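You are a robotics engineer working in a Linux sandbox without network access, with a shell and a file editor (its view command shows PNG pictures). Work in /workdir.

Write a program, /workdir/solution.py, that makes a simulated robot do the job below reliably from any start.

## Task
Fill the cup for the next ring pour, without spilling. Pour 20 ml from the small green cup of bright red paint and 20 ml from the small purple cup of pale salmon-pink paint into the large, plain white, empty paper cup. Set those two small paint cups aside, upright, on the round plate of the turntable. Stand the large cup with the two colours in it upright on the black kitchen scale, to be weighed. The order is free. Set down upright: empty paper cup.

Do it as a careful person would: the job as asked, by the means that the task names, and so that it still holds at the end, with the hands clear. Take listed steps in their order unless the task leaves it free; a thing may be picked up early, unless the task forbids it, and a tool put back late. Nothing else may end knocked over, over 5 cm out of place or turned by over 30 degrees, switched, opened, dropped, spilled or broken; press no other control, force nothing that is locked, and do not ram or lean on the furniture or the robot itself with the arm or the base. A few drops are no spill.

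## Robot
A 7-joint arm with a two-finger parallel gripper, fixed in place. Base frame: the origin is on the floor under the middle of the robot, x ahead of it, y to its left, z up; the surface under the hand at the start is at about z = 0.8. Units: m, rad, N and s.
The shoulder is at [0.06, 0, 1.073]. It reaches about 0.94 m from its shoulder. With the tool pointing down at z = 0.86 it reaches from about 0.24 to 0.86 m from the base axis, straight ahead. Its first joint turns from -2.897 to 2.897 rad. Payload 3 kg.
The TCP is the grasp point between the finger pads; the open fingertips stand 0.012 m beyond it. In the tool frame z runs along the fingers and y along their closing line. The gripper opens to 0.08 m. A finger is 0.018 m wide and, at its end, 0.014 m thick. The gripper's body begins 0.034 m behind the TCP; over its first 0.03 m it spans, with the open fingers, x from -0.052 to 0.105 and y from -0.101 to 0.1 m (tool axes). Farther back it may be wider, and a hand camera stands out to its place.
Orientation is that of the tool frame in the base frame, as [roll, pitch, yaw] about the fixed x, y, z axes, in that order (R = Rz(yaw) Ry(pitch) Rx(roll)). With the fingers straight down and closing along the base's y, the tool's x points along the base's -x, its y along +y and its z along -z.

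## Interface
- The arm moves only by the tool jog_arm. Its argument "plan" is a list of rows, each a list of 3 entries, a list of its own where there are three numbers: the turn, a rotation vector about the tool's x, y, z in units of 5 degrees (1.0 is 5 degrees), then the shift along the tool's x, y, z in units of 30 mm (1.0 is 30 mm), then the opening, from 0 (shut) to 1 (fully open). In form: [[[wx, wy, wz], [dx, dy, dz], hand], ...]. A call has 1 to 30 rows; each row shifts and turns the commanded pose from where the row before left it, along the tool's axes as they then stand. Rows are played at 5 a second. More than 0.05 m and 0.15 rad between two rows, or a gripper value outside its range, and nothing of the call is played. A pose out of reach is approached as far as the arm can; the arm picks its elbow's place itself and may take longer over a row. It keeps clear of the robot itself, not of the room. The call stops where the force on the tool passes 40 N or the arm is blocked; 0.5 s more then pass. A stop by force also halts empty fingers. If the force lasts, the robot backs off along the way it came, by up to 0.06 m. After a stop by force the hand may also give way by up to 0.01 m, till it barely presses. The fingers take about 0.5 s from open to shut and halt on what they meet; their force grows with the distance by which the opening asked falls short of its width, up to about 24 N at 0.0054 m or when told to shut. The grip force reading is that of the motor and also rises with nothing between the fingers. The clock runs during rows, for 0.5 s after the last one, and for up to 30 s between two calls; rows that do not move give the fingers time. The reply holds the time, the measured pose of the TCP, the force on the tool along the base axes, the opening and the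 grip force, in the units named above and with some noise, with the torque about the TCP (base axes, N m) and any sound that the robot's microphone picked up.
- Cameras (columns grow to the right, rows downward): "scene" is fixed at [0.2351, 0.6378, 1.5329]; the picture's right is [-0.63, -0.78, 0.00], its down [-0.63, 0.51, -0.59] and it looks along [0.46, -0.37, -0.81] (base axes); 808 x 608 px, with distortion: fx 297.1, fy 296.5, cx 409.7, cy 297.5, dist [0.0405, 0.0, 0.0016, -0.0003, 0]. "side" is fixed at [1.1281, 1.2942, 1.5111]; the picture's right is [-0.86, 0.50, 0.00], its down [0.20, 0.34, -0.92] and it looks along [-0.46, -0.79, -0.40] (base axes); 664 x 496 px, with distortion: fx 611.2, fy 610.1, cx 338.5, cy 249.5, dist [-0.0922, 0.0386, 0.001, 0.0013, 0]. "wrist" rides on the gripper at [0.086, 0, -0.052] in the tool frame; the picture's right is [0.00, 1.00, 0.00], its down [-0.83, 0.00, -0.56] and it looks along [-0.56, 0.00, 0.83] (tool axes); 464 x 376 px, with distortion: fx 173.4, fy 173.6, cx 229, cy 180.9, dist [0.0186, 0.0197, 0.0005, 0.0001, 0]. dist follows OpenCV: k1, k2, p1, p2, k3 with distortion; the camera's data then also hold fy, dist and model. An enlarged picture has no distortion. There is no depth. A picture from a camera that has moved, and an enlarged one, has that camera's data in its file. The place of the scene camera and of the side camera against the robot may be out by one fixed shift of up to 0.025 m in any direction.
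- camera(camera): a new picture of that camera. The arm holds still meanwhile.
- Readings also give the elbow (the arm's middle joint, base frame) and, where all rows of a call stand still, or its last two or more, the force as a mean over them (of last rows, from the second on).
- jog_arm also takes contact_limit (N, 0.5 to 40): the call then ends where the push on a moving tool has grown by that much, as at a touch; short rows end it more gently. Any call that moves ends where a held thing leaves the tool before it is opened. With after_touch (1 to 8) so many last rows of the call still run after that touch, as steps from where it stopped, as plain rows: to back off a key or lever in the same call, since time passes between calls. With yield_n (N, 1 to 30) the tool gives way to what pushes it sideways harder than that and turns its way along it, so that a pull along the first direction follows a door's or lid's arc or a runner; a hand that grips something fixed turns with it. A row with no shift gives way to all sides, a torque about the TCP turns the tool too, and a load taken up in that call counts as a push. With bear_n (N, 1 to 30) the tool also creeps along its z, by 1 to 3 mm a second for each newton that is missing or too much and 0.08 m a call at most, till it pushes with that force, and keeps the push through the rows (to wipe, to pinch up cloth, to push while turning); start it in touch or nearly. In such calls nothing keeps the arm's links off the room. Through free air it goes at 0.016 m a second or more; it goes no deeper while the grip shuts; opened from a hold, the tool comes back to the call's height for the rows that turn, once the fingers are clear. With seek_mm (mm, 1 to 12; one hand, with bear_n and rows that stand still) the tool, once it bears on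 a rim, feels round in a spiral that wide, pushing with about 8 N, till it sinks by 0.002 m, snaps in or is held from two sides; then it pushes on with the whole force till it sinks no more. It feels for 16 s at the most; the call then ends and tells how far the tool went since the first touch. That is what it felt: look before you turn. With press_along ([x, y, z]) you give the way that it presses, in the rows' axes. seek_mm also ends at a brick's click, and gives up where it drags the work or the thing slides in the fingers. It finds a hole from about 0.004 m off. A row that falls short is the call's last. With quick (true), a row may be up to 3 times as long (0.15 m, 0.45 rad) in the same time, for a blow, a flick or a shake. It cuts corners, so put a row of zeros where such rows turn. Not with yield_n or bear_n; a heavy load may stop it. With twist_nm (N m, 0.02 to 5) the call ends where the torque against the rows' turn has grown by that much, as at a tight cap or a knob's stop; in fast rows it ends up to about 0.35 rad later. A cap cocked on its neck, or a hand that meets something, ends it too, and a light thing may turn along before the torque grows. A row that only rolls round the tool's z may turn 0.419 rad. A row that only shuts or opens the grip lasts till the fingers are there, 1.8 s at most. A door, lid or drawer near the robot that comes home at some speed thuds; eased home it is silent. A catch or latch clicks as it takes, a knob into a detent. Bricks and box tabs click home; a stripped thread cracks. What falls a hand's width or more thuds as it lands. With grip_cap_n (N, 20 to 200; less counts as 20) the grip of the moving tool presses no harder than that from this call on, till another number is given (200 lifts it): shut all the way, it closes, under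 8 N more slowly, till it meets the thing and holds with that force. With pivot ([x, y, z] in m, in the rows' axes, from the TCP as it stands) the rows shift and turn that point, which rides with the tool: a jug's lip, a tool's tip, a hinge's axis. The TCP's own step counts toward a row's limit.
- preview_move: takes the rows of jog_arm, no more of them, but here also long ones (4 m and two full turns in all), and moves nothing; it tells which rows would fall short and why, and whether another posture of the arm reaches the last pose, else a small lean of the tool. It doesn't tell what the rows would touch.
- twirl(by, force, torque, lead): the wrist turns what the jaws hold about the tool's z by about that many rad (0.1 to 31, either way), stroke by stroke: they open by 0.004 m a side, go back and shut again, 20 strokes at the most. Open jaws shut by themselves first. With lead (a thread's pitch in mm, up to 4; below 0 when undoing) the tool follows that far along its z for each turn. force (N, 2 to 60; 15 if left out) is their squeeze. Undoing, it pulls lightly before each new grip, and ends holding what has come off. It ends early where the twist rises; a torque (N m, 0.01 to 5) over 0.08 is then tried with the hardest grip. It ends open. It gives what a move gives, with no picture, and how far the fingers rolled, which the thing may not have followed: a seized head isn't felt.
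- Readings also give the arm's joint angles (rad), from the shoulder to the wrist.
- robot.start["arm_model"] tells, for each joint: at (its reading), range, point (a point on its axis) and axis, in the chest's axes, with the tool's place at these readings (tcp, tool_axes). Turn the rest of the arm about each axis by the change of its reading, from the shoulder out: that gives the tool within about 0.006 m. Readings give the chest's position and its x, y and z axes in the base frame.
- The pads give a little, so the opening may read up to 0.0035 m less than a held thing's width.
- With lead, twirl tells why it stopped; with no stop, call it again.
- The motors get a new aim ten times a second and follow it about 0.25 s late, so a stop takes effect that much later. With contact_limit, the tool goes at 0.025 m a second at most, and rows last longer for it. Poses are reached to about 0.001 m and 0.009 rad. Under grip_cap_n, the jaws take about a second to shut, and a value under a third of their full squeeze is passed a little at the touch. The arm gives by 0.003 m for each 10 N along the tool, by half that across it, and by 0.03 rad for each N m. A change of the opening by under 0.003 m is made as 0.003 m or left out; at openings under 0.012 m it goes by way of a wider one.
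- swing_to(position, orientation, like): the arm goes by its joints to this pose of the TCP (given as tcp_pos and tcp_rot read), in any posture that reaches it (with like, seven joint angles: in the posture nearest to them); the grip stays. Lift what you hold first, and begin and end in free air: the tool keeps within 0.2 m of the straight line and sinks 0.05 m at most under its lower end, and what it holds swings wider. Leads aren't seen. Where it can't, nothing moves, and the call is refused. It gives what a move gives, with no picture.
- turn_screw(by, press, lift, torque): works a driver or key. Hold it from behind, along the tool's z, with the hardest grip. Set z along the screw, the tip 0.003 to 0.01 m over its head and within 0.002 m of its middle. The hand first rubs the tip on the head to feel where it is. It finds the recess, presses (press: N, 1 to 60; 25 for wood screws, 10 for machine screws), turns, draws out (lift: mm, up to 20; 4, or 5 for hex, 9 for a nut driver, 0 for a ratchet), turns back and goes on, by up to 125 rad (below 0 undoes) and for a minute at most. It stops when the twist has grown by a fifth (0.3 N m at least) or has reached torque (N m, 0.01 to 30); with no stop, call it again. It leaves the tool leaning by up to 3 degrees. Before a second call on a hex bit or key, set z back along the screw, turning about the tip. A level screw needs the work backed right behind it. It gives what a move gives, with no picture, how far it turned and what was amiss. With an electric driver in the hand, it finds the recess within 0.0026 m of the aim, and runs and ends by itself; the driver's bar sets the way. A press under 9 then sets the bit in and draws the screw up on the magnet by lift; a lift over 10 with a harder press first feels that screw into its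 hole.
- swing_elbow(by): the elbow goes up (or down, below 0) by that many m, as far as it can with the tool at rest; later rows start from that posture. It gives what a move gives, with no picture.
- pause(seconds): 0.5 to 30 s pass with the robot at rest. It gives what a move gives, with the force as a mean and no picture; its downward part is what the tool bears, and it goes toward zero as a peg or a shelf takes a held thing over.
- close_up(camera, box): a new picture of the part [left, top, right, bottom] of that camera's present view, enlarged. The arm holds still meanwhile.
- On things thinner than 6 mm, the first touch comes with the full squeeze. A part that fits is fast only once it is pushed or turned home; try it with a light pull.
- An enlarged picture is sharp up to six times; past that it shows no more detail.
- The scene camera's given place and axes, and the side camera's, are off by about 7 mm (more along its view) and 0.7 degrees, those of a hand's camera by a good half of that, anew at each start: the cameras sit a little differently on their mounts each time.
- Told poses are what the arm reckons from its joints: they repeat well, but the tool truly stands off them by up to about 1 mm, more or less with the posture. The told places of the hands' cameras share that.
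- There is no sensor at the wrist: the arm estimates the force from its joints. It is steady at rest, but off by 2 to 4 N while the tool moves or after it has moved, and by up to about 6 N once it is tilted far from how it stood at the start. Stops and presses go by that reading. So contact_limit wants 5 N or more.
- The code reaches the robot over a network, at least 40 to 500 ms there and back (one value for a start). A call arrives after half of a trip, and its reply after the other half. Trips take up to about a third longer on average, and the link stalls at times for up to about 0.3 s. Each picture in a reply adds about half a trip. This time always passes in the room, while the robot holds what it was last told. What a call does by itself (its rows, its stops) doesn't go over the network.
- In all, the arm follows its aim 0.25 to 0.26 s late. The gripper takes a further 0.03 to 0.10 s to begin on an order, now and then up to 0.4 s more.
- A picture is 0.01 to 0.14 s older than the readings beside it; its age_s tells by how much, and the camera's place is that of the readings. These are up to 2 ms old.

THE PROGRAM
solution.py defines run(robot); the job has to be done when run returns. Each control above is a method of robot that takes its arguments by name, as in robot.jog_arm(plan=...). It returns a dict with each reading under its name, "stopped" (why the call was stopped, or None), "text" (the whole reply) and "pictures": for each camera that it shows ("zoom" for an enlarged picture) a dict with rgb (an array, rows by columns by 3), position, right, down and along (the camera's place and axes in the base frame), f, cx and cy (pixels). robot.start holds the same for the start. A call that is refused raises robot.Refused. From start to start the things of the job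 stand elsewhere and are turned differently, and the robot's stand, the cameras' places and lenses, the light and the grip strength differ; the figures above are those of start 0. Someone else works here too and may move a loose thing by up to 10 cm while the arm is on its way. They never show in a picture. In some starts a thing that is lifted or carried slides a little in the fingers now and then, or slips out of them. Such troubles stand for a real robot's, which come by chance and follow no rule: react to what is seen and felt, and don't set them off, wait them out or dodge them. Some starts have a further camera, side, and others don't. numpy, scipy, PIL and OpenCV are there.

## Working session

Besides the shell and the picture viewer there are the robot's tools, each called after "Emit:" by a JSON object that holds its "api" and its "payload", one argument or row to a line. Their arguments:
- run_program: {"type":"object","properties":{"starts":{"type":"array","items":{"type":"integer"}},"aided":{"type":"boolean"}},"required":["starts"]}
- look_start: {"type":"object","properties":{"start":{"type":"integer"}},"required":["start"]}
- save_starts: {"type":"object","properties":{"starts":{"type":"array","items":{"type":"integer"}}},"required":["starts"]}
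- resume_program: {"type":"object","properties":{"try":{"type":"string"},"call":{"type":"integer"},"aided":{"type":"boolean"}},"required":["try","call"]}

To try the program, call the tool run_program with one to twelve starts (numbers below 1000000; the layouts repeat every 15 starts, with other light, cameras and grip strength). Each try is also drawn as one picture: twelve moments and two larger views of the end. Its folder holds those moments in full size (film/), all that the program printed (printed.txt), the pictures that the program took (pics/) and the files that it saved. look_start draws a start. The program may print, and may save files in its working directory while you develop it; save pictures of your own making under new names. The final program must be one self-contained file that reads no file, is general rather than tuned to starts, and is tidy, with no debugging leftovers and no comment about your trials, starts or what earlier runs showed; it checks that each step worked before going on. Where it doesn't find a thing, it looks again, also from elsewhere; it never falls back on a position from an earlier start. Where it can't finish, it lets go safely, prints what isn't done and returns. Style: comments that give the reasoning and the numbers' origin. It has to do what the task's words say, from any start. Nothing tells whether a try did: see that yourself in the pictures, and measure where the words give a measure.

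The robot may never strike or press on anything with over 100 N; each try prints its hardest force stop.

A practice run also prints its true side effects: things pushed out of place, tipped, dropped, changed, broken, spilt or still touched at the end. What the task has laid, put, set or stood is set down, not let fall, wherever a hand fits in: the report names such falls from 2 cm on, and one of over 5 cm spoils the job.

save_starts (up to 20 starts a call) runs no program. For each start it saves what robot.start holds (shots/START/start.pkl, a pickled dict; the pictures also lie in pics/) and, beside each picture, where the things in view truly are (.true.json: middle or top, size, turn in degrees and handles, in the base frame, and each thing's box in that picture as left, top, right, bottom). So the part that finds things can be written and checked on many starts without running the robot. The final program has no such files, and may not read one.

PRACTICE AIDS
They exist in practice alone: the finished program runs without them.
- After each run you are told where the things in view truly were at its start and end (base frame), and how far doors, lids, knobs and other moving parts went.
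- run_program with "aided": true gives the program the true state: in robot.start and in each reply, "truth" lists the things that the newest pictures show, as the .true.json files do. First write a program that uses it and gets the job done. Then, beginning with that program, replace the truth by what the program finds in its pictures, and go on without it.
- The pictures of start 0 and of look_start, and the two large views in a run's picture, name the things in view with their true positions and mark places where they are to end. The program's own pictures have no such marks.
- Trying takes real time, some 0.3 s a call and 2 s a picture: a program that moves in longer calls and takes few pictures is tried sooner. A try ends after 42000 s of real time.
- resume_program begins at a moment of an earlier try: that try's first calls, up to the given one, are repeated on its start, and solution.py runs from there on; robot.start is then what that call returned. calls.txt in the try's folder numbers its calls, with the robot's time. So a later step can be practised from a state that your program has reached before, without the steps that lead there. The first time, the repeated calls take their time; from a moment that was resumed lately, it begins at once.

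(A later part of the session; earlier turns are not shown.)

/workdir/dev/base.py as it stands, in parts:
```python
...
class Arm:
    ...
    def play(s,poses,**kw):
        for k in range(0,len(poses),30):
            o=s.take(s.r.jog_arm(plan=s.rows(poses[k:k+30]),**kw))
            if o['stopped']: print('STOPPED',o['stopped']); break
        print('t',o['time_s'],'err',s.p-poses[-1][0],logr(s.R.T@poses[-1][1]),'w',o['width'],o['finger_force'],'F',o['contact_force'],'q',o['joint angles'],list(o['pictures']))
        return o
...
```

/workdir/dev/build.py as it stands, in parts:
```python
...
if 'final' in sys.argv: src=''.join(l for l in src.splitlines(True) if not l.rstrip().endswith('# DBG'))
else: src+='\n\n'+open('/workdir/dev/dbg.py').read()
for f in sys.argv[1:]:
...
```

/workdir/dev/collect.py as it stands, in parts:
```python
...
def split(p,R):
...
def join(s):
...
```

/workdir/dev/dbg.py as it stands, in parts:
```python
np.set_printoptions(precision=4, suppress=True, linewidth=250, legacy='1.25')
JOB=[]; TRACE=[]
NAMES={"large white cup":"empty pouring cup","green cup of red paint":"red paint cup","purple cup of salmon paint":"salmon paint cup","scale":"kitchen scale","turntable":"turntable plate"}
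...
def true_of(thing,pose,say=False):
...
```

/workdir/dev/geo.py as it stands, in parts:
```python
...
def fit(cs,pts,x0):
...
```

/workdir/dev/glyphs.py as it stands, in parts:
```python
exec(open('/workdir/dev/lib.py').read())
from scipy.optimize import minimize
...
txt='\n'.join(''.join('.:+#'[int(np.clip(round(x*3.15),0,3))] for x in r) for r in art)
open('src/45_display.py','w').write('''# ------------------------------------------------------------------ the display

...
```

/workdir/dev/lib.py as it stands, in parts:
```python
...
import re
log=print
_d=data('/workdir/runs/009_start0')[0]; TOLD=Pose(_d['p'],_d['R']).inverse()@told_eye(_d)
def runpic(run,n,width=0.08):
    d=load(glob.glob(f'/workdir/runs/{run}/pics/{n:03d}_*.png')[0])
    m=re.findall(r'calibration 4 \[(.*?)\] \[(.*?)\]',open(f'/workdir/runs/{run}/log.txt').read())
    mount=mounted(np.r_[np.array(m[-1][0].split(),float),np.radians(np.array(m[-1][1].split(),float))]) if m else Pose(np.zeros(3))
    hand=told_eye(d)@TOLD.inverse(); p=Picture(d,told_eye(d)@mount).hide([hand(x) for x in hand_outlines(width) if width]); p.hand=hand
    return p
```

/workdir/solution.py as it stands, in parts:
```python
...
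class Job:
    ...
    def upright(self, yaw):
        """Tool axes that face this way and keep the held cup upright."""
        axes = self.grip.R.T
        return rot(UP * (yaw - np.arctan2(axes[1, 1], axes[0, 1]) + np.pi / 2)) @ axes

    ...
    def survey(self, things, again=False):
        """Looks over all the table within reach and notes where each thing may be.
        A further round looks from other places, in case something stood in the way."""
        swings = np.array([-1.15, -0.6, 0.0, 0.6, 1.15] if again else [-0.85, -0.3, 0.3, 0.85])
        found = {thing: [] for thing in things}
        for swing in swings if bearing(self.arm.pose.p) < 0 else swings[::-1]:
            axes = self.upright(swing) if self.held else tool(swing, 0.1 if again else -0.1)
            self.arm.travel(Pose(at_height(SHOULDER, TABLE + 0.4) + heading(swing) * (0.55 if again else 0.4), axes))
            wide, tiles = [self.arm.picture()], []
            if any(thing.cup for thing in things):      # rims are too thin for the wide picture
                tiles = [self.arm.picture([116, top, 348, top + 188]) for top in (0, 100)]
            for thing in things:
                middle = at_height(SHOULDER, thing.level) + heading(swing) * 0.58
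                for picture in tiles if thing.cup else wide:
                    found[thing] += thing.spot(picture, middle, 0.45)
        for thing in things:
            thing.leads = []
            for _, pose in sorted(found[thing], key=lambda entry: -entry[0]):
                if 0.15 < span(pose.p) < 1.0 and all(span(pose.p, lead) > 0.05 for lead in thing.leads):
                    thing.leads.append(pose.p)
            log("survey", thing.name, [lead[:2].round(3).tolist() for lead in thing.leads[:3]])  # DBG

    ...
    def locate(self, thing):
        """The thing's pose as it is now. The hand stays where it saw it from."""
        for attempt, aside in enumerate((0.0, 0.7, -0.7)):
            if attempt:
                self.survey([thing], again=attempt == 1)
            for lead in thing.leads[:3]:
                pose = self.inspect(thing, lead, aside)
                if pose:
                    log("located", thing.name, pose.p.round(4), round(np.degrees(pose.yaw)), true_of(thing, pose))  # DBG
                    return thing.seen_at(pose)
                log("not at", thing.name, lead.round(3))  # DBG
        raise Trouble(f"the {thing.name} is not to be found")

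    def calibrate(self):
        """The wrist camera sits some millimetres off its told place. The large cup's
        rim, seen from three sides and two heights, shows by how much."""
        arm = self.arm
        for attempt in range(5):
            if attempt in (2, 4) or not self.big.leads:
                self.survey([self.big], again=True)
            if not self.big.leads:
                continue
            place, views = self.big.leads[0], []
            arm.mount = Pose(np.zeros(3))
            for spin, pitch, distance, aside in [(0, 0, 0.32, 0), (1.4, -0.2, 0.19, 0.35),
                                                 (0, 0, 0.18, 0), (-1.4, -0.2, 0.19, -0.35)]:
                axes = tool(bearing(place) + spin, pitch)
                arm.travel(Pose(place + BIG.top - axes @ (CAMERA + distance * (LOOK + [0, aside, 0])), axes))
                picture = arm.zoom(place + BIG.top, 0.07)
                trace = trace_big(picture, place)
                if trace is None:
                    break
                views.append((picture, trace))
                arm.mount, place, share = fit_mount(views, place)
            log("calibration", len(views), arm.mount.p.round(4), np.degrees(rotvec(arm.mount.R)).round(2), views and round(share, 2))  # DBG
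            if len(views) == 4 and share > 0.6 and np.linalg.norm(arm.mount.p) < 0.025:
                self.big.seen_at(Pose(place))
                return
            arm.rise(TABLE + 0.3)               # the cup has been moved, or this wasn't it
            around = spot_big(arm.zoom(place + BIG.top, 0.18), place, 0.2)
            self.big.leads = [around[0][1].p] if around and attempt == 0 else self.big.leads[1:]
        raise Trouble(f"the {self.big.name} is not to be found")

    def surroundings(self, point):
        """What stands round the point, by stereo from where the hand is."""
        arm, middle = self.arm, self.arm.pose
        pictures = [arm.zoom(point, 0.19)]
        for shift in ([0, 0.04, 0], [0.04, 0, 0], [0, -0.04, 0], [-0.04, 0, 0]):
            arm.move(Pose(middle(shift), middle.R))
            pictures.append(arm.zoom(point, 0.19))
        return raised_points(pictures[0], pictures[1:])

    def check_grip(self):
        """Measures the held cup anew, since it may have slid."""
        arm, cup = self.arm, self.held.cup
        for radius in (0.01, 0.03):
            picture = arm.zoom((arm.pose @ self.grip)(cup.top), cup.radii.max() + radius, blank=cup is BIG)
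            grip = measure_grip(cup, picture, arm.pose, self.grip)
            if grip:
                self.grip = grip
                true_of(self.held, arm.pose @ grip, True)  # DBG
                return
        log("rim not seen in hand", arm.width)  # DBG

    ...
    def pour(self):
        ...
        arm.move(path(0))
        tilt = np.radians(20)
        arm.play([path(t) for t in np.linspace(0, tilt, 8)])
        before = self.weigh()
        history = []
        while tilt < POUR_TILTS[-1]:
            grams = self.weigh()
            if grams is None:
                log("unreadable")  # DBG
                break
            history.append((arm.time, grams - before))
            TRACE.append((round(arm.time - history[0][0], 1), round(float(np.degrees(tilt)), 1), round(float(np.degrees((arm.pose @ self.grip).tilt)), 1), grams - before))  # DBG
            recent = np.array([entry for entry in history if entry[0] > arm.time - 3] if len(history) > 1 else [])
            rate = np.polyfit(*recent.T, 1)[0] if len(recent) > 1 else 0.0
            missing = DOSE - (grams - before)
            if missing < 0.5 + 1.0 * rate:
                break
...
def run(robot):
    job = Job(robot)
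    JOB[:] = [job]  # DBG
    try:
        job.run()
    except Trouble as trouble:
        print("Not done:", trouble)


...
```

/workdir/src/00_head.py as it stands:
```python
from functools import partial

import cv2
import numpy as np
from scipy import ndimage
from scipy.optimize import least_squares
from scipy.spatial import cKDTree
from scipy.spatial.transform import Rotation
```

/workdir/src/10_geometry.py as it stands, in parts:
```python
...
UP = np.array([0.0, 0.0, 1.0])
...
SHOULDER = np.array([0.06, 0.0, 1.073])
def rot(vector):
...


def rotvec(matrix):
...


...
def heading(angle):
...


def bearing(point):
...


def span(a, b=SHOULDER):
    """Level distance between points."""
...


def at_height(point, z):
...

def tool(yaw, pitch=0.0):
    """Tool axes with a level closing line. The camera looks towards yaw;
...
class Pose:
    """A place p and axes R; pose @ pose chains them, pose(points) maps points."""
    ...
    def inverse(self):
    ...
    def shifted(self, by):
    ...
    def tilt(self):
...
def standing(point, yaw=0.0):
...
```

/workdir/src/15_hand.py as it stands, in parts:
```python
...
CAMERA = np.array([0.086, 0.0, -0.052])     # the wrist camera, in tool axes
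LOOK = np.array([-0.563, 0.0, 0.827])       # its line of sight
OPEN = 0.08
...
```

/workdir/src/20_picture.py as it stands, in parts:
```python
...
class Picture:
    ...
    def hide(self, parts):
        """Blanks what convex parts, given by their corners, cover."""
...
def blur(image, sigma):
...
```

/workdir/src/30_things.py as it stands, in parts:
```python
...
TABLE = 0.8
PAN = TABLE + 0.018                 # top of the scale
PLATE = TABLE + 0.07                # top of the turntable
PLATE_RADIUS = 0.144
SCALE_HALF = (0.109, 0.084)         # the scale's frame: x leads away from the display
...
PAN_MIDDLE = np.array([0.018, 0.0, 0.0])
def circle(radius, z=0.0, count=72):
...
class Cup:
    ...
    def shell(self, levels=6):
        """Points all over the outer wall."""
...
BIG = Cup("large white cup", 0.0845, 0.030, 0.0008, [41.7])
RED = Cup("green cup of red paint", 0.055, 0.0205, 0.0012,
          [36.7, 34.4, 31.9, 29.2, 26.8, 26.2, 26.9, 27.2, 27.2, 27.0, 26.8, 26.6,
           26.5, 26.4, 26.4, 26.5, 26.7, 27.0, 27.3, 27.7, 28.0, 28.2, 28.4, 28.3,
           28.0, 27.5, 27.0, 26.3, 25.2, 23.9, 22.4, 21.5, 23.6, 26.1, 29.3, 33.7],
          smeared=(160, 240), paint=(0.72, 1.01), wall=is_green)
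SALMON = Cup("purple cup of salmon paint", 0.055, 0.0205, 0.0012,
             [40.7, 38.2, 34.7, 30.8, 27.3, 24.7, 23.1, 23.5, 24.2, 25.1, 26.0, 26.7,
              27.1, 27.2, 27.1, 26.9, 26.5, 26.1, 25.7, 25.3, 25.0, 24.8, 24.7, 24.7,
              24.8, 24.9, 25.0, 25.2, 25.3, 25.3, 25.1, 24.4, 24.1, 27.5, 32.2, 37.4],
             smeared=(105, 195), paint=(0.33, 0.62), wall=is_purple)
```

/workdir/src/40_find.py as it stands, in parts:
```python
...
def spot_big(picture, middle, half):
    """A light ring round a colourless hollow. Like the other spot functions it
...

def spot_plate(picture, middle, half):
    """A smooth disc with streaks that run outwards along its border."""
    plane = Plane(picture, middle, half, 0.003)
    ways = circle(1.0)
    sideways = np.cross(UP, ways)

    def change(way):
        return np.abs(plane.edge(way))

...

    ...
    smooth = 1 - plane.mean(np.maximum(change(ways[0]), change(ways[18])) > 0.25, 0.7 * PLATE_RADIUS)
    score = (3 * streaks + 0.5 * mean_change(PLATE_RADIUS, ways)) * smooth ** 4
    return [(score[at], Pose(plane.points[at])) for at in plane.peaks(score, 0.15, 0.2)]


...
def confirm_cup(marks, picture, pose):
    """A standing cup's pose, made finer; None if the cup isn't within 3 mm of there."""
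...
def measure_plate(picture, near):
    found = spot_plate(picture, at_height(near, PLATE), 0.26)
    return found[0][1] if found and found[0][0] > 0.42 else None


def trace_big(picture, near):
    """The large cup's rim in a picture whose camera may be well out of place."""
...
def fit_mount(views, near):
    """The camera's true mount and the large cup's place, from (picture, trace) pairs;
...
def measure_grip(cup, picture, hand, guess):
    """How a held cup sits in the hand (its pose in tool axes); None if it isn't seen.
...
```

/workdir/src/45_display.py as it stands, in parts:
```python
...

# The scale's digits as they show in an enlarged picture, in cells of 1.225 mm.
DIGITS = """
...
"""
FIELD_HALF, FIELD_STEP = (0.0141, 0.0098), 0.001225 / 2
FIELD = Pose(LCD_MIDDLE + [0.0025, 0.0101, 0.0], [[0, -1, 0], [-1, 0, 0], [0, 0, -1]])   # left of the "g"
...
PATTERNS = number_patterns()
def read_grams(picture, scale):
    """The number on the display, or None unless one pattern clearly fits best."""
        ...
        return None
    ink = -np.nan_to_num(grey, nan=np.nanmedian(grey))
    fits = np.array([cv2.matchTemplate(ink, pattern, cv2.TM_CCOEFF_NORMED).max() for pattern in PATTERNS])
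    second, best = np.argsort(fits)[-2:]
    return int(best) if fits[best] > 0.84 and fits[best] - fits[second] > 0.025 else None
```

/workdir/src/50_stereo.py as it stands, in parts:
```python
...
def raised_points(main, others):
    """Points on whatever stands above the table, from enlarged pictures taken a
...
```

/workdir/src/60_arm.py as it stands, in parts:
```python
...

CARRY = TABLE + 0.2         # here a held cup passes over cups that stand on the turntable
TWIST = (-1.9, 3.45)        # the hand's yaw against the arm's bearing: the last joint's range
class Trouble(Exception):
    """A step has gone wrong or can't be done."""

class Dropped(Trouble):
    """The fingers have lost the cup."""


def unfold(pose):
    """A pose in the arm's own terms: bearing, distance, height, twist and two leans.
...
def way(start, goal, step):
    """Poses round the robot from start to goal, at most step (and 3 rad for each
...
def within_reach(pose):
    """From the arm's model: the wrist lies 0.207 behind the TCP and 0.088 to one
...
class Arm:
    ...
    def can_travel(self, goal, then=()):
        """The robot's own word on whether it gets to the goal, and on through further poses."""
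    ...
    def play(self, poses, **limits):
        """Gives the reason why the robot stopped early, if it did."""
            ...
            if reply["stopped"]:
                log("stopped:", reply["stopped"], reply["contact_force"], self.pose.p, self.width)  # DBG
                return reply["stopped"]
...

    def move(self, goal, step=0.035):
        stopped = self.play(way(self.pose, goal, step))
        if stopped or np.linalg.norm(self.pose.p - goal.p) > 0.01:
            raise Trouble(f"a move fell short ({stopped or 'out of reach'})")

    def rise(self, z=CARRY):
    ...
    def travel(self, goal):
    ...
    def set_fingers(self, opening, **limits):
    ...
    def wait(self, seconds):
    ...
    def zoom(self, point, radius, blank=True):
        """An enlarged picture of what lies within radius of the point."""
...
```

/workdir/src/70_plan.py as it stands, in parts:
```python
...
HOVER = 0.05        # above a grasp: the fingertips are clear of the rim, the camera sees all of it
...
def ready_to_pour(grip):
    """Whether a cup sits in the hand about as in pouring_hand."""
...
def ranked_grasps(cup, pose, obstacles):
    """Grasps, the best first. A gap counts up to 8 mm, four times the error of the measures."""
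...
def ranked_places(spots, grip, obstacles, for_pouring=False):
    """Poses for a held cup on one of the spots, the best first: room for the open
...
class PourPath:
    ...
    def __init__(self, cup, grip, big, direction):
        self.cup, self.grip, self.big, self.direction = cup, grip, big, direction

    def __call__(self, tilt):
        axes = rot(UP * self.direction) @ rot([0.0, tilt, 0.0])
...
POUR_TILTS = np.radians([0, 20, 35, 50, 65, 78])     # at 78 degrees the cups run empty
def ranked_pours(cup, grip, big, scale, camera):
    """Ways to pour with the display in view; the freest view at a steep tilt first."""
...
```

```bash
cd /workdir && cp -r src /tmp/src_015 && python3 - <<'E'
import re
def sub(f,a,b):
    s=open(f).read(); assert a in s,(f,a); open(f,'w').write(s.replace(a,b))
f='src/45_display.py'
sub(f,'in cells of 1.225 mm','in cells of 1.2 mm')
sub(f,'FIELD_HALF, FIELD_STEP = (0.0141, 0.0098), 0.001225 / 2','FIELD_HALF, FIELD_STEP = (0.0138, 0.0096), 0.0012 / 2')
sub(f,'''    ink = -np.nan_to_num(grey, nan=np.nanmedian(grey))
    fits = np.array([cv2.matchTemplate(ink, pattern, cv2.TM_CCOEFF_NORMED).max() for pattern in PATTERNS])
    second, best = np.argsort(fits)[-2:]
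    return int(best) if fits[best] > 0.84 and fits[best] - fits[second] > 0.025 else None''',
'''    ink = -blur(np.nan_to_num(grey, nan=np.nanmedian(grey)), 0.9)       # as soft as the patterns
    misfits = np.array([1 - cv2.matchTemplate(ink, pattern, cv2.TM_CCOEFF_NORMED).max() for pattern in PATTERNS])
    best, second = np.argsort(misfits)[:2]
    MISFITS.append((best, round(float(misfits[best]), 3), round(float(misfits[second] / misfits[best]), 2)))  # DBG
    return int(best) if misfits[best] < 0.1 and misfits[second] > 1.25 * misfits[best] else None''')
f='src/40_find.py'
sub(f,'''def spot_plate(picture, middle, half):
    """A smooth disc with streaks that run outwards along its border."""''','''def spot_plate(picture, middle, half, laden=0.0):
    """A smooth disc with streaks that run outwards along its border.
    laden is the share of it that needn't be smooth."""''')
sub(f,'* smooth ** 4','* np.minimum(smooth + laden, 1) ** 4')
sub(f,'''    found = spot_plate(picture, at_height(near, PLATE), 0.26)
    return found[0][1] if found and found[0][0] > 0.42 else None''','''    """The plate scores over 0.7, also with a cup on it (a fifth of its smooth part); clutter under 0.5."""
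    found = spot_plate(picture, at_height(near, PLATE), 0.26, laden=0.2)
    if not found or found[0][0] < 0.7: log("plate score", found and found[0][0])  # DBG
    return found[0][1] if found and found[0][0] > 0.52 else None''')
f='src/60_arm.py'
sub(f,'''

class Dropped(Trouble):
    """The fingers have lost the cup."""
''','')
sub(f,'''    def move(self, goal, step=0.035):
        stopped = self.play(way(self.pose, goal, step))
        if stopped or np.linalg.norm(self.pose.p - goal.p) > 0.01:
            raise Trouble(f"a move fell short ({stopped or 'out of reach'})")
''','''    def follow(self, poses):
        stopped = self.play(poses)
        if stopped or np.linalg.norm(self.pose.p - poses[-1].p) > 0.01:
            raise Trouble(f"a move fell short ({stopped or 'out of reach'})")

    def move(self, goal, step=0.035):
        self.follow(way(self.pose, goal, step))
''')
sub('dev/dbg.py','JOB=[]; TRACE=[]','JOB=[]; TRACE=[]; MISFITS=[]')
sub('dev/lib.py','log=print','log=print; MISFITS=[]')
E
cat > src/80_job.py <<'E'
# ------------------------------------------------------------------ the job

DOSE = 20 * 1.2         # g: 20 ml of a paint that weighs 1.2 g for each ml
STREAM = 2.5            # g that the falling paint adds to the reading while it flows
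NOTHING = np.zeros((0, 3))


class Thing:
    """Something to be found: at which height it stands, how it is spotted from afar and
    measured from near by, where it may be (leads), and its pose when last measured."""

    def __init__(self, name, level, spot, measure, radius, cup=None):
        self.name, self.level, self.spot, self.measure, self.radius = name, level, spot, measure, radius
        self.cup, self.top = cup, cup.top if cup else np.zeros(3)
        self.leads, self.pose = [], None

    def expect_at(self, point):
        self.pose, self.level, self.leads = None, point[2], [point]

    def seen_at(self, pose):
        self.expect_at(pose.p)
        self.pose = pose
        return pose

    def stands_on(self, level):
        return self.pose is not None and self.level == level


def cup_thing(cup):
    spot = spot_big if cup is BIG else partial(spot_small, cup)
    return Thing(cup.name, TABLE, spot, partial(measure_cup, cup), 0.065, cup)


class Job:
    def __init__(self, robot):
        self.arm = Arm(robot)
        self.big, self.red, self.salmon = (cup_thing(cup) for cup in (BIG, RED, SALMON))
        self.scale = Thing("scale", PAN, spot_scale, measure_scale, 0.17)
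        self.plate = Thing("turntable", PLATE, spot_plate, measure_plate, 0.2)
        self.calibrated = False
        self.held, self.grip = None, None       # the thing in the hand, and its pose in tool axes
        self.before, self.poured = {}, {}       # for each paint: grams shown before it, grams of it

    # ---------------------------------------------------------- looking

    def unladen(self, picture):
        """The picture with the held cup blanked out."""
        return picture.hide([(self.arm.pose @ self.grip)(self.held.cup.shell(2))] if self.held else [])

    def look(self, point, radius):
        return self.unladen(self.arm.zoom(point, radius))

    def upright(self, yaw):
        """Tool axes that face this way and keep the held cup upright."""
        axes = self.grip.R.T
        return rot(UP * (yaw - np.arctan2(axes[1, 1], axes[0, 1]) + np.pi / 2)) @ axes

    def views_of(self, point, distance, aside):
        """Hand poses from which the point shows above the fingers and what they hold."""
        for yaw in bearing(point) + np.array([aside, aside / 2, 1.6, np.pi]):
            if self.held:
                axes = self.upright(yaw)
                hand = Pose(point - axes @ (CAMERA + rot([0, 0.35, 0]) @ LOOK * distance), axes)
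                for nearer in (0.0, 0.04, 0.08):
                    yield hand.shifted(-heading(bearing(point)) * nearer)
            else:
                back = span(point) - np.clip(span(point) - 0.45 * distance, 0.16, 0.6)
                axes = tool(yaw, 0.48 - np.arctan2(back, distance))
                yield Pose(point - heading(yaw) * back + UP * distance - axes @ CAMERA, axes)

    def survey(self, things, farther_out=False):
        """Looks over all the table within reach and notes where each thing may be.
        A round farther out sees what others hide from the usual one."""
        arm, found = self.arm, {thing: [] for thing in things}
        swings = np.array([-1.15, -0.6, 0.0, 0.6, 1.15] if farther_out else [-0.87, -0.29, 0.29, 0.87])
        for swing in swings if bearing(arm.pose.p) < 0 else swings[::-1]:
            place = at_height(SHOULDER, TABLE + 0.37) + heading(swing) * (0.55 if farther_out else 0.37)
            arm.travel(Pose(place, self.upright(swing) if self.held else tool(swing, 0.15)))
            wide, tiles = [self.unladen(arm.picture())], []
            if any(thing.cup for thing in things):      # rims are too thin for the wide picture
                tiles = [self.unladen(arm.picture([116, top, 348, top + 188])) for top in (0, 130)]
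            for thing in things:
                for level in {thing.level, TABLE} if thing.cup else [thing.level]:
                    middle = at_height(SHOULDER, level) + heading(swing) * 0.58
                    for picture in tiles if thing.cup else wide:
                        found[thing] += thing.spot(picture, middle, 0.45)
        for thing in things:
            thing.leads = []
            for _, pose in sorted(found[thing], key=lambda entry: -entry[0]):
                if 0.15 < span(pose.p) < 1.0 and all(np.linalg.norm(pose.p - lead) > 0.05 for lead in thing.leads):
                    thing.leads.append(pose.p)
            log("survey", thing.name, [lead[:2].round(3).tolist() for lead in thing.leads[:3]])  # DBG

    def measure(self, thing, place, aside):
        """The thing's pose if it is at this place, else None."""
        arm = self.arm
        for hand in self.views_of(place + thing.top, 0.3 if thing.cup else 0.34, aside):
            if within_reach(hand) and arm.can_travel(hand):
                arm.travel(hand)
                pose = thing.measure(self.look(place + thing.top, thing.radius), place)
                return pose if pose and span(pose.p, place) < 0.04 else None
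        return None

    def inspect(self, thing, place, aside):
        """The same, but it may also have been pushed a little way from there."""
        pose = self.measure(thing, place, aside)
        if pose is None and span(self.arm.pose.p, place) < 0.35:
            around = thing.spot(self.look(place + thing.top, thing.radius + 0.11), place, thing.radius + 0.13)
            for _, rough in sorted(around, key=lambda entry: -entry[0])[:2]:
                if pose is None and span(rough.p, place) > 0.015:
                    pose = self.measure(thing, rough.p, aside)
        return pose

    def locate(self, thing):
        """The thing's pose as it is now. The hand stays where it saw it from."""
        thing.pose = None
        for attempt, aside in enumerate((0.0, 0.7, -0.7)):
            if attempt:
                self.survey([thing], farther_out=attempt == 2)
            for lead in thing.leads[:3]:
                pose = self.inspect(thing, lead, aside)
                if pose:
                    log("located", thing.name, pose.p.round(4), round(np.degrees(pose.yaw)), true_of(thing, pose))  # DBG
                    return thing.seen_at(pose)
                log("not at", thing.name, lead.round(3))  # DBG
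        raise Trouble(f"the {thing.name} is not to be found")

    def calibrate(self):
        """The wrist camera sits some millimetres off its told place. The large cup's
        rim, seen from three sides and two heights, shows by how much."""
        arm = self.arm
        for attempt in range(5):
            if attempt in (2, 4) or not self.big.leads:
                self.survey([self.big], farther_out=attempt % 4 == 0)
            if not self.big.leads:
                continue
            place, views = self.big.leads[0], []
            arm.mount = Pose(np.zeros(3))
            for spin, pitch, distance, aside in [(0, 0, 0.32, 0), (1.4, -0.2, 0.19, 0.35),
                                                 (0, 0, 0.18, 0), (-1.4, -0.2, 0.19, -0.35)]:
                axes = tool(bearing(place) + spin, pitch)
                hand = Pose(place + BIG.top - axes @ (CAMERA + distance * (LOOK + [0, aside, 0])), axes)
                if not arm.can_travel(hand):
                    continue
                arm.travel(hand)
                picture = arm.zoom(place + BIG.top, 0.07)
                trace = trace_big(picture, place)
                if trace is None:
                    views = []
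                    break
                views.append((picture, trace))
                arm.mount, place, share = fit_mount(views, place)
            log("calibration", len(views), arm.mount.p.round(4), np.degrees(rotvec(arm.mount.R)).round(2), views and round(share, 2))  # DBG
            if len(views) > 2 and share > 0.6 and np.linalg.norm(arm.mount.p) < 0.025:
                self.big.seen_at(Pose(place))
                self.calibrated = True
                return
            arm.mount = Pose(np.zeros(3))
            arm.rise(TABLE + 0.3)               # the cup has been moved, or this wasn't it
            around = spot_big(arm.zoom(place + BIG.top, 0.18), place, 0.2)
            self.big.leads = [around[0][1].p] if around and attempt == 0 else self.big.leads[1:]
        raise Trouble(f"the {self.big.name} is not to be found")

    def surroundings(self, point):
        """What stands round the point, by stereo from where the hand is."""
        arm, middle = self.arm, self.arm.pose
        pictures = [arm.zoom(point, 0.19)]
        for shift in ([0, 0.04, 0], [0.04, 0, 0], [0, -0.04, 0], [-0.04, 0, 0]):
            arm.move(Pose(middle(shift), middle.R))
            pictures.append(arm.zoom(point, 0.19))
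        return raised_points(pictures[0], pictures[1:])

    def ground_under(self, point):
        """Where a cup would come to stand below this point."""
        if self.plate.pose and span(point, self.plate.pose.p) < PLATE_RADIUS:
            return at_height(point, PLATE)
        if self.scale.pose and np.all(np.abs(self.scale.pose.inverse()(point)[:2]) < SCALE_HALF):
            return at_height(point, PAN)
        return at_height(point, TABLE)

    # ---------------------------------------------------------- taking and setting down

    def is_between_fingers(self, cup):
        """The jaws stop at 3 to 5 mm on the large cup's wall and rim, at about 50 mm on a small cup."""
        return 0.0015 < self.arm.width < 0.012 if cup is BIG else 0.036 < self.arm.width < 0.064

    def check_grip(self):
        """Measures the held cup anew, since it may have slid."""
        arm, cup = self.arm, self.held.cup
        if not self.is_between_fingers(cup):
            raise Trouble(f"the {cup.name} has slipped out")
        for margin in (0.01, 0.03):
            picture = arm.zoom((arm.pose @ self.grip)(cup.top), cup.radii.max() + margin, blank=cup is BIG)
            grip = measure_grip(cup, picture, arm.pose, self.grip)
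            if grip:
                self.grip = grip
                true_of(self.held, arm.pose @ grip, True)  # DBG
                return
        log("rim not seen in hand", arm.width)  # DBG

    def take(self, thing):
        arm, cup = self.arm, thing.cup
        pose = self.locate(thing)
        grasps = ranked_grasps(cup, pose, self.surroundings(pose.p + cup.top))
        hand, arm.opening = next((grasp for grasp in grasps[:12] if arm.can_travel(grasp[0])), (None, OPEN))
        if hand is None:
            raise Trouble(f"there is no room to take the {thing.name}")
        arm.travel(hand.shifted(UP * HOVER))
        now = confirm_cup(cup.near_marks, arm.zoom(pose.p + cup.top, 0.06), pose)
        log("hover", now and (1000 * (now.p - pose.p)).round(1))  # DBG
        if now is None:
            raise Trouble(f"the {thing.name} is no longer under the hand")
        hand = hand.shifted(now.p - pose.p)
        arm.move(hand.shifted(UP * 0.032))
        if arm.play(way(arm.pose, hand, 0.004), contact_limit=8):
            raise Trouble(f"the fingers met something at the {thing.name}")
        arm.set_fingers(0.0, grip_cap_n=20)
        log("shut", arm.width, arm.reply["finger_force"], arm.reply["contact_force"])  # DBG
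        if not self.is_between_fingers(cup):
            arm.set_fingers(min(arm.width + 0.02, OPEN))
            raise Trouble(f"the fingers missed the {thing.name}")
        self.held, self.grip = thing, arm.pose.inverse() @ standing(now.p, pose.yaw if cup is BIG else now.yaw)
        self.check_grip()
        arm.move(arm.pose.shifted(UP * 0.06), 0.012)        # slowly, till it is clear of its neighbours
        arm.rise()
        self.check_grip()

    def draw_back(self):
        """Straight up and clear of the cups; only then do the fingers open fully."""
        arm = self.arm
        if arm.pose.p[2] < CARRY:
            arm.move(arm.pose.shifted(UP * HOVER), 0.012)
        arm.set_fingers(OPEN)
        arm.rise()

    def let_go(self):
        """Forgets the grip, and notes where to look for the cup."""
        self.held.expect_at(self.ground_under((self.arm.pose @ self.grip).p))
        self.held = self.grip = None
        self.arm.set_fingers(min(self.arm.width + 0.02, OPEN))
        self.draw_back()

    def set_down(self, places):
        """Lets go only where the cup is felt to touch, and at the height where it should."""
        arm, thing = self.arm, self.held
        place = next((place for place in places[:12] if arm.can_travel(place @ self.grip.inverse())), None)
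        if place is None:
            raise Trouble(f"there is no place to set the {thing.name} down")
        arm.travel((place @ self.grip.inverse()).shifted(UP * 0.03))
        for limit in (5, 7):                    # the force reading alone can be 4 N out
            self.check_grip()
            hand = place @ self.grip.inverse()
            arm.move(hand.shifted(UP * 0.02), 0.012)
            heights = np.r_[np.arange(0.017, 0.004, -0.003), np.arange(0.004, -0.006, -0.0007)]
            touched = arm.play([hand.shifted(UP * z) for z in heights], contact_limit=limit)
            log("down", bool(touched), (1000 * (arm.pose.p - hand.p)).round(1), arm.reply["contact_force"])  # DBG
            if touched and abs(arm.pose.p[2] - hand.p[2]) < 0.005:
                self.let_go()
                self.locate(thing)
                return
        raise Trouble(f"the {thing.name} found no footing")

    def set_on_plate(self):
        plate = self.locate(self.plate)
        others = [thing for thing in (self.red, self.salmon) if thing is not self.held and thing.level == PLATE]
        obstacles = np.concatenate([NOTHING] + [self.locate(thing)(thing.cup.shell()) for thing in others])
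        spots = plate(circle(0.07, count=12))       # halfway to the edge
        self.set_down(ranked_places(spots, self.grip, obstacles, for_pouring=not self.is_dosed(self.held)))

    def set_on_scale(self):
        # A little beyond the pan's middle, so that the cup hides less of the display.
        spot = self.locate(self.scale)(PAN_MIDDLE + [0.015, 0, 0])
        self.set_down(ranked_places([spot], self.grip, NOTHING))

    def free_hand(self):
        """After a setback: a cup that is still held goes onto the turntable or back
        to where it stood, and the open hand rises."""
        arm, thing = self.arm, self.held
        arm.wait(1.5)                           # the jaws shut on, if the cup has gone
        if thing and self.is_between_fingers(thing.cup):
            ways = [self.set_on_plate] * (thing is not self.big) + [partial(self.set_down, [thing.pose])]
            for set_aside in ways:
                if self.held and self.is_between_fingers(thing.cup):
                    with suppress(Trouble):
                        set_aside()
        if self.held:
            if self.is_between_fingers(thing.cup):      # the last resort: down, wherever the hand is
                foot = (arm.pose @ self.grip).p
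                arm.play(way(arm.pose, arm.pose.shifted(at_height(foot, TABLE - 0.005) - foot), 0.004), contact_limit=7)
            self.let_go()
        else:
            self.draw_back()

    # ---------------------------------------------------------- pouring

    def weigh(self):
        """The number on the display; None if two pictures in a row don't show it clearly."""
        for _ in range(2):
            grams = read_grams(self.arm.zoom(self.scale.pose(FIELD.p), 0.035), self.scale.pose)
            if grams is not None:
                return grams
            log("unreadable", MISFITS[-1:])  # DBG
        return None

    def settled_weight(self):
        """The number on the display once it has stood for 1.5 s; None if it won't."""
        last = self.weigh()
        for _ in range(6):
            self.arm.wait(1.5)
            grams = self.weigh()
            if grams == last:
                return grams
            last = grams
        return None

    def is_dosed(self, thing):
        return self.poured.get(thing, 0) > DOSE - 1.5

    def tip(self, path, tilt, step=0.05):
        """Along the pouring path to this tilt."""
        tilts = np.linspace(path.tilt, tilt, int(abs(tilt - path.tilt) / step) + 2)[1:]
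        path.tilt = tilt
        self.arm.follow([path(t) for t in tilts])

    def let_flow(self, path, goal):
        """Tips the cup until the display shows the goal; False if it can't be read meanwhile.
        The paint is thick: a degree gives 1 to 2 g, but only over the next seconds. So the
        steps shrink with what is missing beyond 3.5 s of the present flow."""
        history = []
        while True:
            grams = self.weigh()
            if grams is None:
                return False
            history.append((self.arm.time, grams))
            TRACE.append(f"{np.degrees(path.tilt):.1f}:{grams}")  # DBG
            recent = np.array(history[-3:])
            rate = np.polyfit(*recent.T, 1)[0] if len(recent) > 2 else 0.0
            missing = goal + STREAM - grams
            empty = path.tilt >= POUR_TILTS[-1] and len(history) > 8 and grams <= history[-8][1]
            if missing < 0.5 + 0.5 * min(rate, 2) or empty:
                return True
            flowing = grams > history[0][1] or missing < 10
            step = np.clip((missing + 1 - 3.5 * rate) / 6, 0, 1.2) if flowing else 2.0
            if step > 0.2 and path.tilt < POUR_TILTS[-1]:
                self.tip(path, path.tilt + np.radians(step))
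            else:
                self.arm.wait(0.5)

    def pour_along(self, path):
        """Pours, tips back so that the flow stops and the last drop falls, weighs, and tops up."""
        arm, thing = self.arm, self.held
        arm.travel(path(0))
        if not confirm_cup(BIG.far_marks, self.look(path.big.p + BIG.top, 0.06), path.big):
            log("big not confirmed")  # DBG
            raise Trouble(f"the {self.big.name} is no longer under the hand")
        resume = np.radians(14)                 # even a cup filled to 10 mm under its rim holds that
        for _ in range(4):
            self.check_grip()
            path.grip = self.grip
            arm.move(path(path.tilt))
            try:
                self.tip(path, max(resume, path.tilt))
                read = self.let_flow(path, self.before[thing] + DOSE)
            finally:
                resume = path.tilt - np.radians(2)
                arm.play([path(t) for t in np.linspace(path.tilt, max(path.tilt - 0.35, 0), 5)[1:]])
                path.tilt = max(path.tilt - 0.35, 0)
            grams = self.settled_weight()
            log("pour", self.before[thing], *TRACE, "->", grams, "worst", max(m[1] for m in MISFITS), min(m[2] for m in MISFITS)); TRACE.clear(); MISFITS.clear()  # DBG
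            if grams is not None:
                self.poured[thing] = grams - self.before[thing]
            if not read or grams is None or self.is_dosed(thing):
                break
        self.tip(path, 0.0)

    def pour(self):
        arm, thing = self.arm, self.held
        scale = self.locate(self.scale)
        grams = self.settled_weight()
        if grams is None:
            raise Trouble("the display can't be read")
        self.poured[thing] = grams - self.before.setdefault(thing, grams)
        big = self.locate(self.big)
        self.check_grip()
        tried = []
        for path in ranked_pours(thing.cup, self.grip, big, scale, arm.told @ arm.mount):
            if self.is_dosed(thing) or len(tried) > 2 or not self.big.stands_on(PAN):
                break
            if all(abs(path.direction - other) > 0.3 for other in tried):
                if arm.can_travel(path(0), [path(tilt) for tilt in POUR_TILTS]):
                    tried.append(path.direction)
                    self.pour_along(path)
        if not self.is_dosed(thing):
            raise Trouble(f"the {thing.name} gave too little")

    # ---------------------------------------------------------- the whole

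    def stand_big_cup(self):
        self.take(self.big)
        self.set_on_scale()

    def serve(self, thing):
        """Pours from a small cup and sets it aside. If the only grasp to be had is unfit
        for pouring, the cup is stood on the turntable so that the next one is fit."""
        self.take(thing)
        if not self.is_dosed(thing) and ready_to_pour(self.grip):
            self.pour()
        self.set_on_plate()

    def steps_left(self):
        """What the latest sightings leave to be done: (in words, the step that does it).
        The large cup goes first, since the scale under it is the measure for the paint."""
        steps = [] if self.big.stands_on(PAN) else [(f"standing the {self.big.name} on the scale", self.stand_big_cup)]
        for thing in (self.salmon, self.red):
            if not self.is_dosed(thing):
                steps.append((f"pouring 20 ml from the {thing.name}", partial(self.serve, thing)))
            if not thing.stands_on(PLATE):
                steps.append((f"setting the {thing.name} on the turntable", partial(self.serve, thing)))
        return steps

    def advance(self):
        """Does the next step. Once none is left it looks all over again, and gives True if that holds."""
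        things = [self.plate, self.red, self.salmon, self.scale, self.big]
        if not self.calibrated:
            self.survey(things)
            self.calibrate()
        for thing in things:                    # nothing is lifted before its place to go is known
            if thing.pose is None and thing.level != TABLE:
                self.locate(thing)
        if self.steps_left():
            self.steps_left()[0][1]()
            return False
        for thing in things[1:]:
            self.locate(thing)
        return not self.steps_left()


def run(robot):
    job = Job(robot)
    JOB[:] = [job]  # DBG
    setbacks = 0
    for _ in range(16):                         # a smooth job takes four to six rounds
        try:
            if job.advance():
                break
        except (Trouble, robot.Refused) as trouble:
            print("Setback:", trouble)
            log("SETBACK", trouble)  # DBG
            with suppress(Trouble, robot.Refused):
                job.free_hand()
            setbacks += 1
            if setbacks == 8:
                break
    for thing, grams in job.poured.items():
        print(f"Poured {grams} g from the {thing.name}.")
    for words, _ in job.steps_left():
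        print("Not done:", words)
E
python3 - <<'E'
def sub(f,a,b):
    s=open(f).read(); assert a in s,(f,a); open(f,'w').write(s.replace(a,b))
sub('/workdir/src/00_head.py','from functools','from contextlib import suppress\nfrom functools')
sub('/workdir/src/70_plan.py','''        self.cup, self.grip, self.big, self.direction = cup, grip, big, direction
''','''        self.cup, self.grip, self.big, self.direction = cup, grip, big, direction
        self.tilt = 0.0                         # how far along it the hand has got
''')
E
python3 dev/build.py && cat > /tmp/t3.py <<'E'
exec(open('/workdir/dev/lib.py').read())
run='015_start0'
scale=standing([0.4515,-0.0998,0.818],np.radians(-1))
for f in sorted(glob.glob(f'runs/{run}/pics/*zoom.png')):
    n=int(f.split('/')[-1][:3])
    if (293<n<372 or 100<n<185): read_grams(runpic(run,n,0.05),scale)
print(' '.join('%d:%.3f/%.1f'%m for m in MISFITS))
E
python3 /tmp/t3.py
```

```text
1422 lines
8:0.015/6.3 8:0.021/4.7 8:0.018/5.2 8:0.015/6.8 8:0.026/4.0 8:0.017/6.1 8:0.023/4.8 8:0.019/5.5 8:0.023/4.2 8:0.027/3.7 8:0.014/7.1 8:0.017/6.2 8:0.022/4.6 8:0.020/5.5 8:0.025/3.9 8:0.020/5.3 8:0.021/4.9 8:0.022/4.6 9:0.017/6.5 10:0.040/3.0 12:0.043/3.6 14:0.028/8.7 16:0.027/3.9 18:0.039/2.6 20:0.029/4.0 22:0.037/3.9 24:0.023/6.7 26:0.023/4.2 27:0.027/5.6 28:0.037/2.8 29:0.022/4.5 30:0.032/3.4 31:0.036/3.2 29:0.028/3.5 29:0.030/3.7 29:0.030/3.3 29:0.048/2.3 29:0.038/2.7 29:0.032/3.2 29:0.019/4.9 29:0.025/4.1 29:0.040/2.7 29:0.025/3.8 29:0.039/2.7 32:0.042/3.1 33:0.055/2.5 34:0.030/3.7 35:0.035/3.1 32:0.025/4.2 36:0.028/3.7 36:0.040/2.9 37:0.035/3.3 38:0.026/3.4 39:0.034/3.2 40:0.050/2.4 40:0.034/3.2 41:0.020/12.0 42:0.029/5.1 44:0.019/14.2 45:0.039/2.7 45:0.028/4.0 46:0.024/4.0 47:0.037/5.7 48:0.042/2.3 50:0.061/1.6 51:0.033/3.2 52:0.057/1.6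 52:0.036/2.3 50:0.034/2.6 50:0.033/2.6 50:0.033/2.7
```

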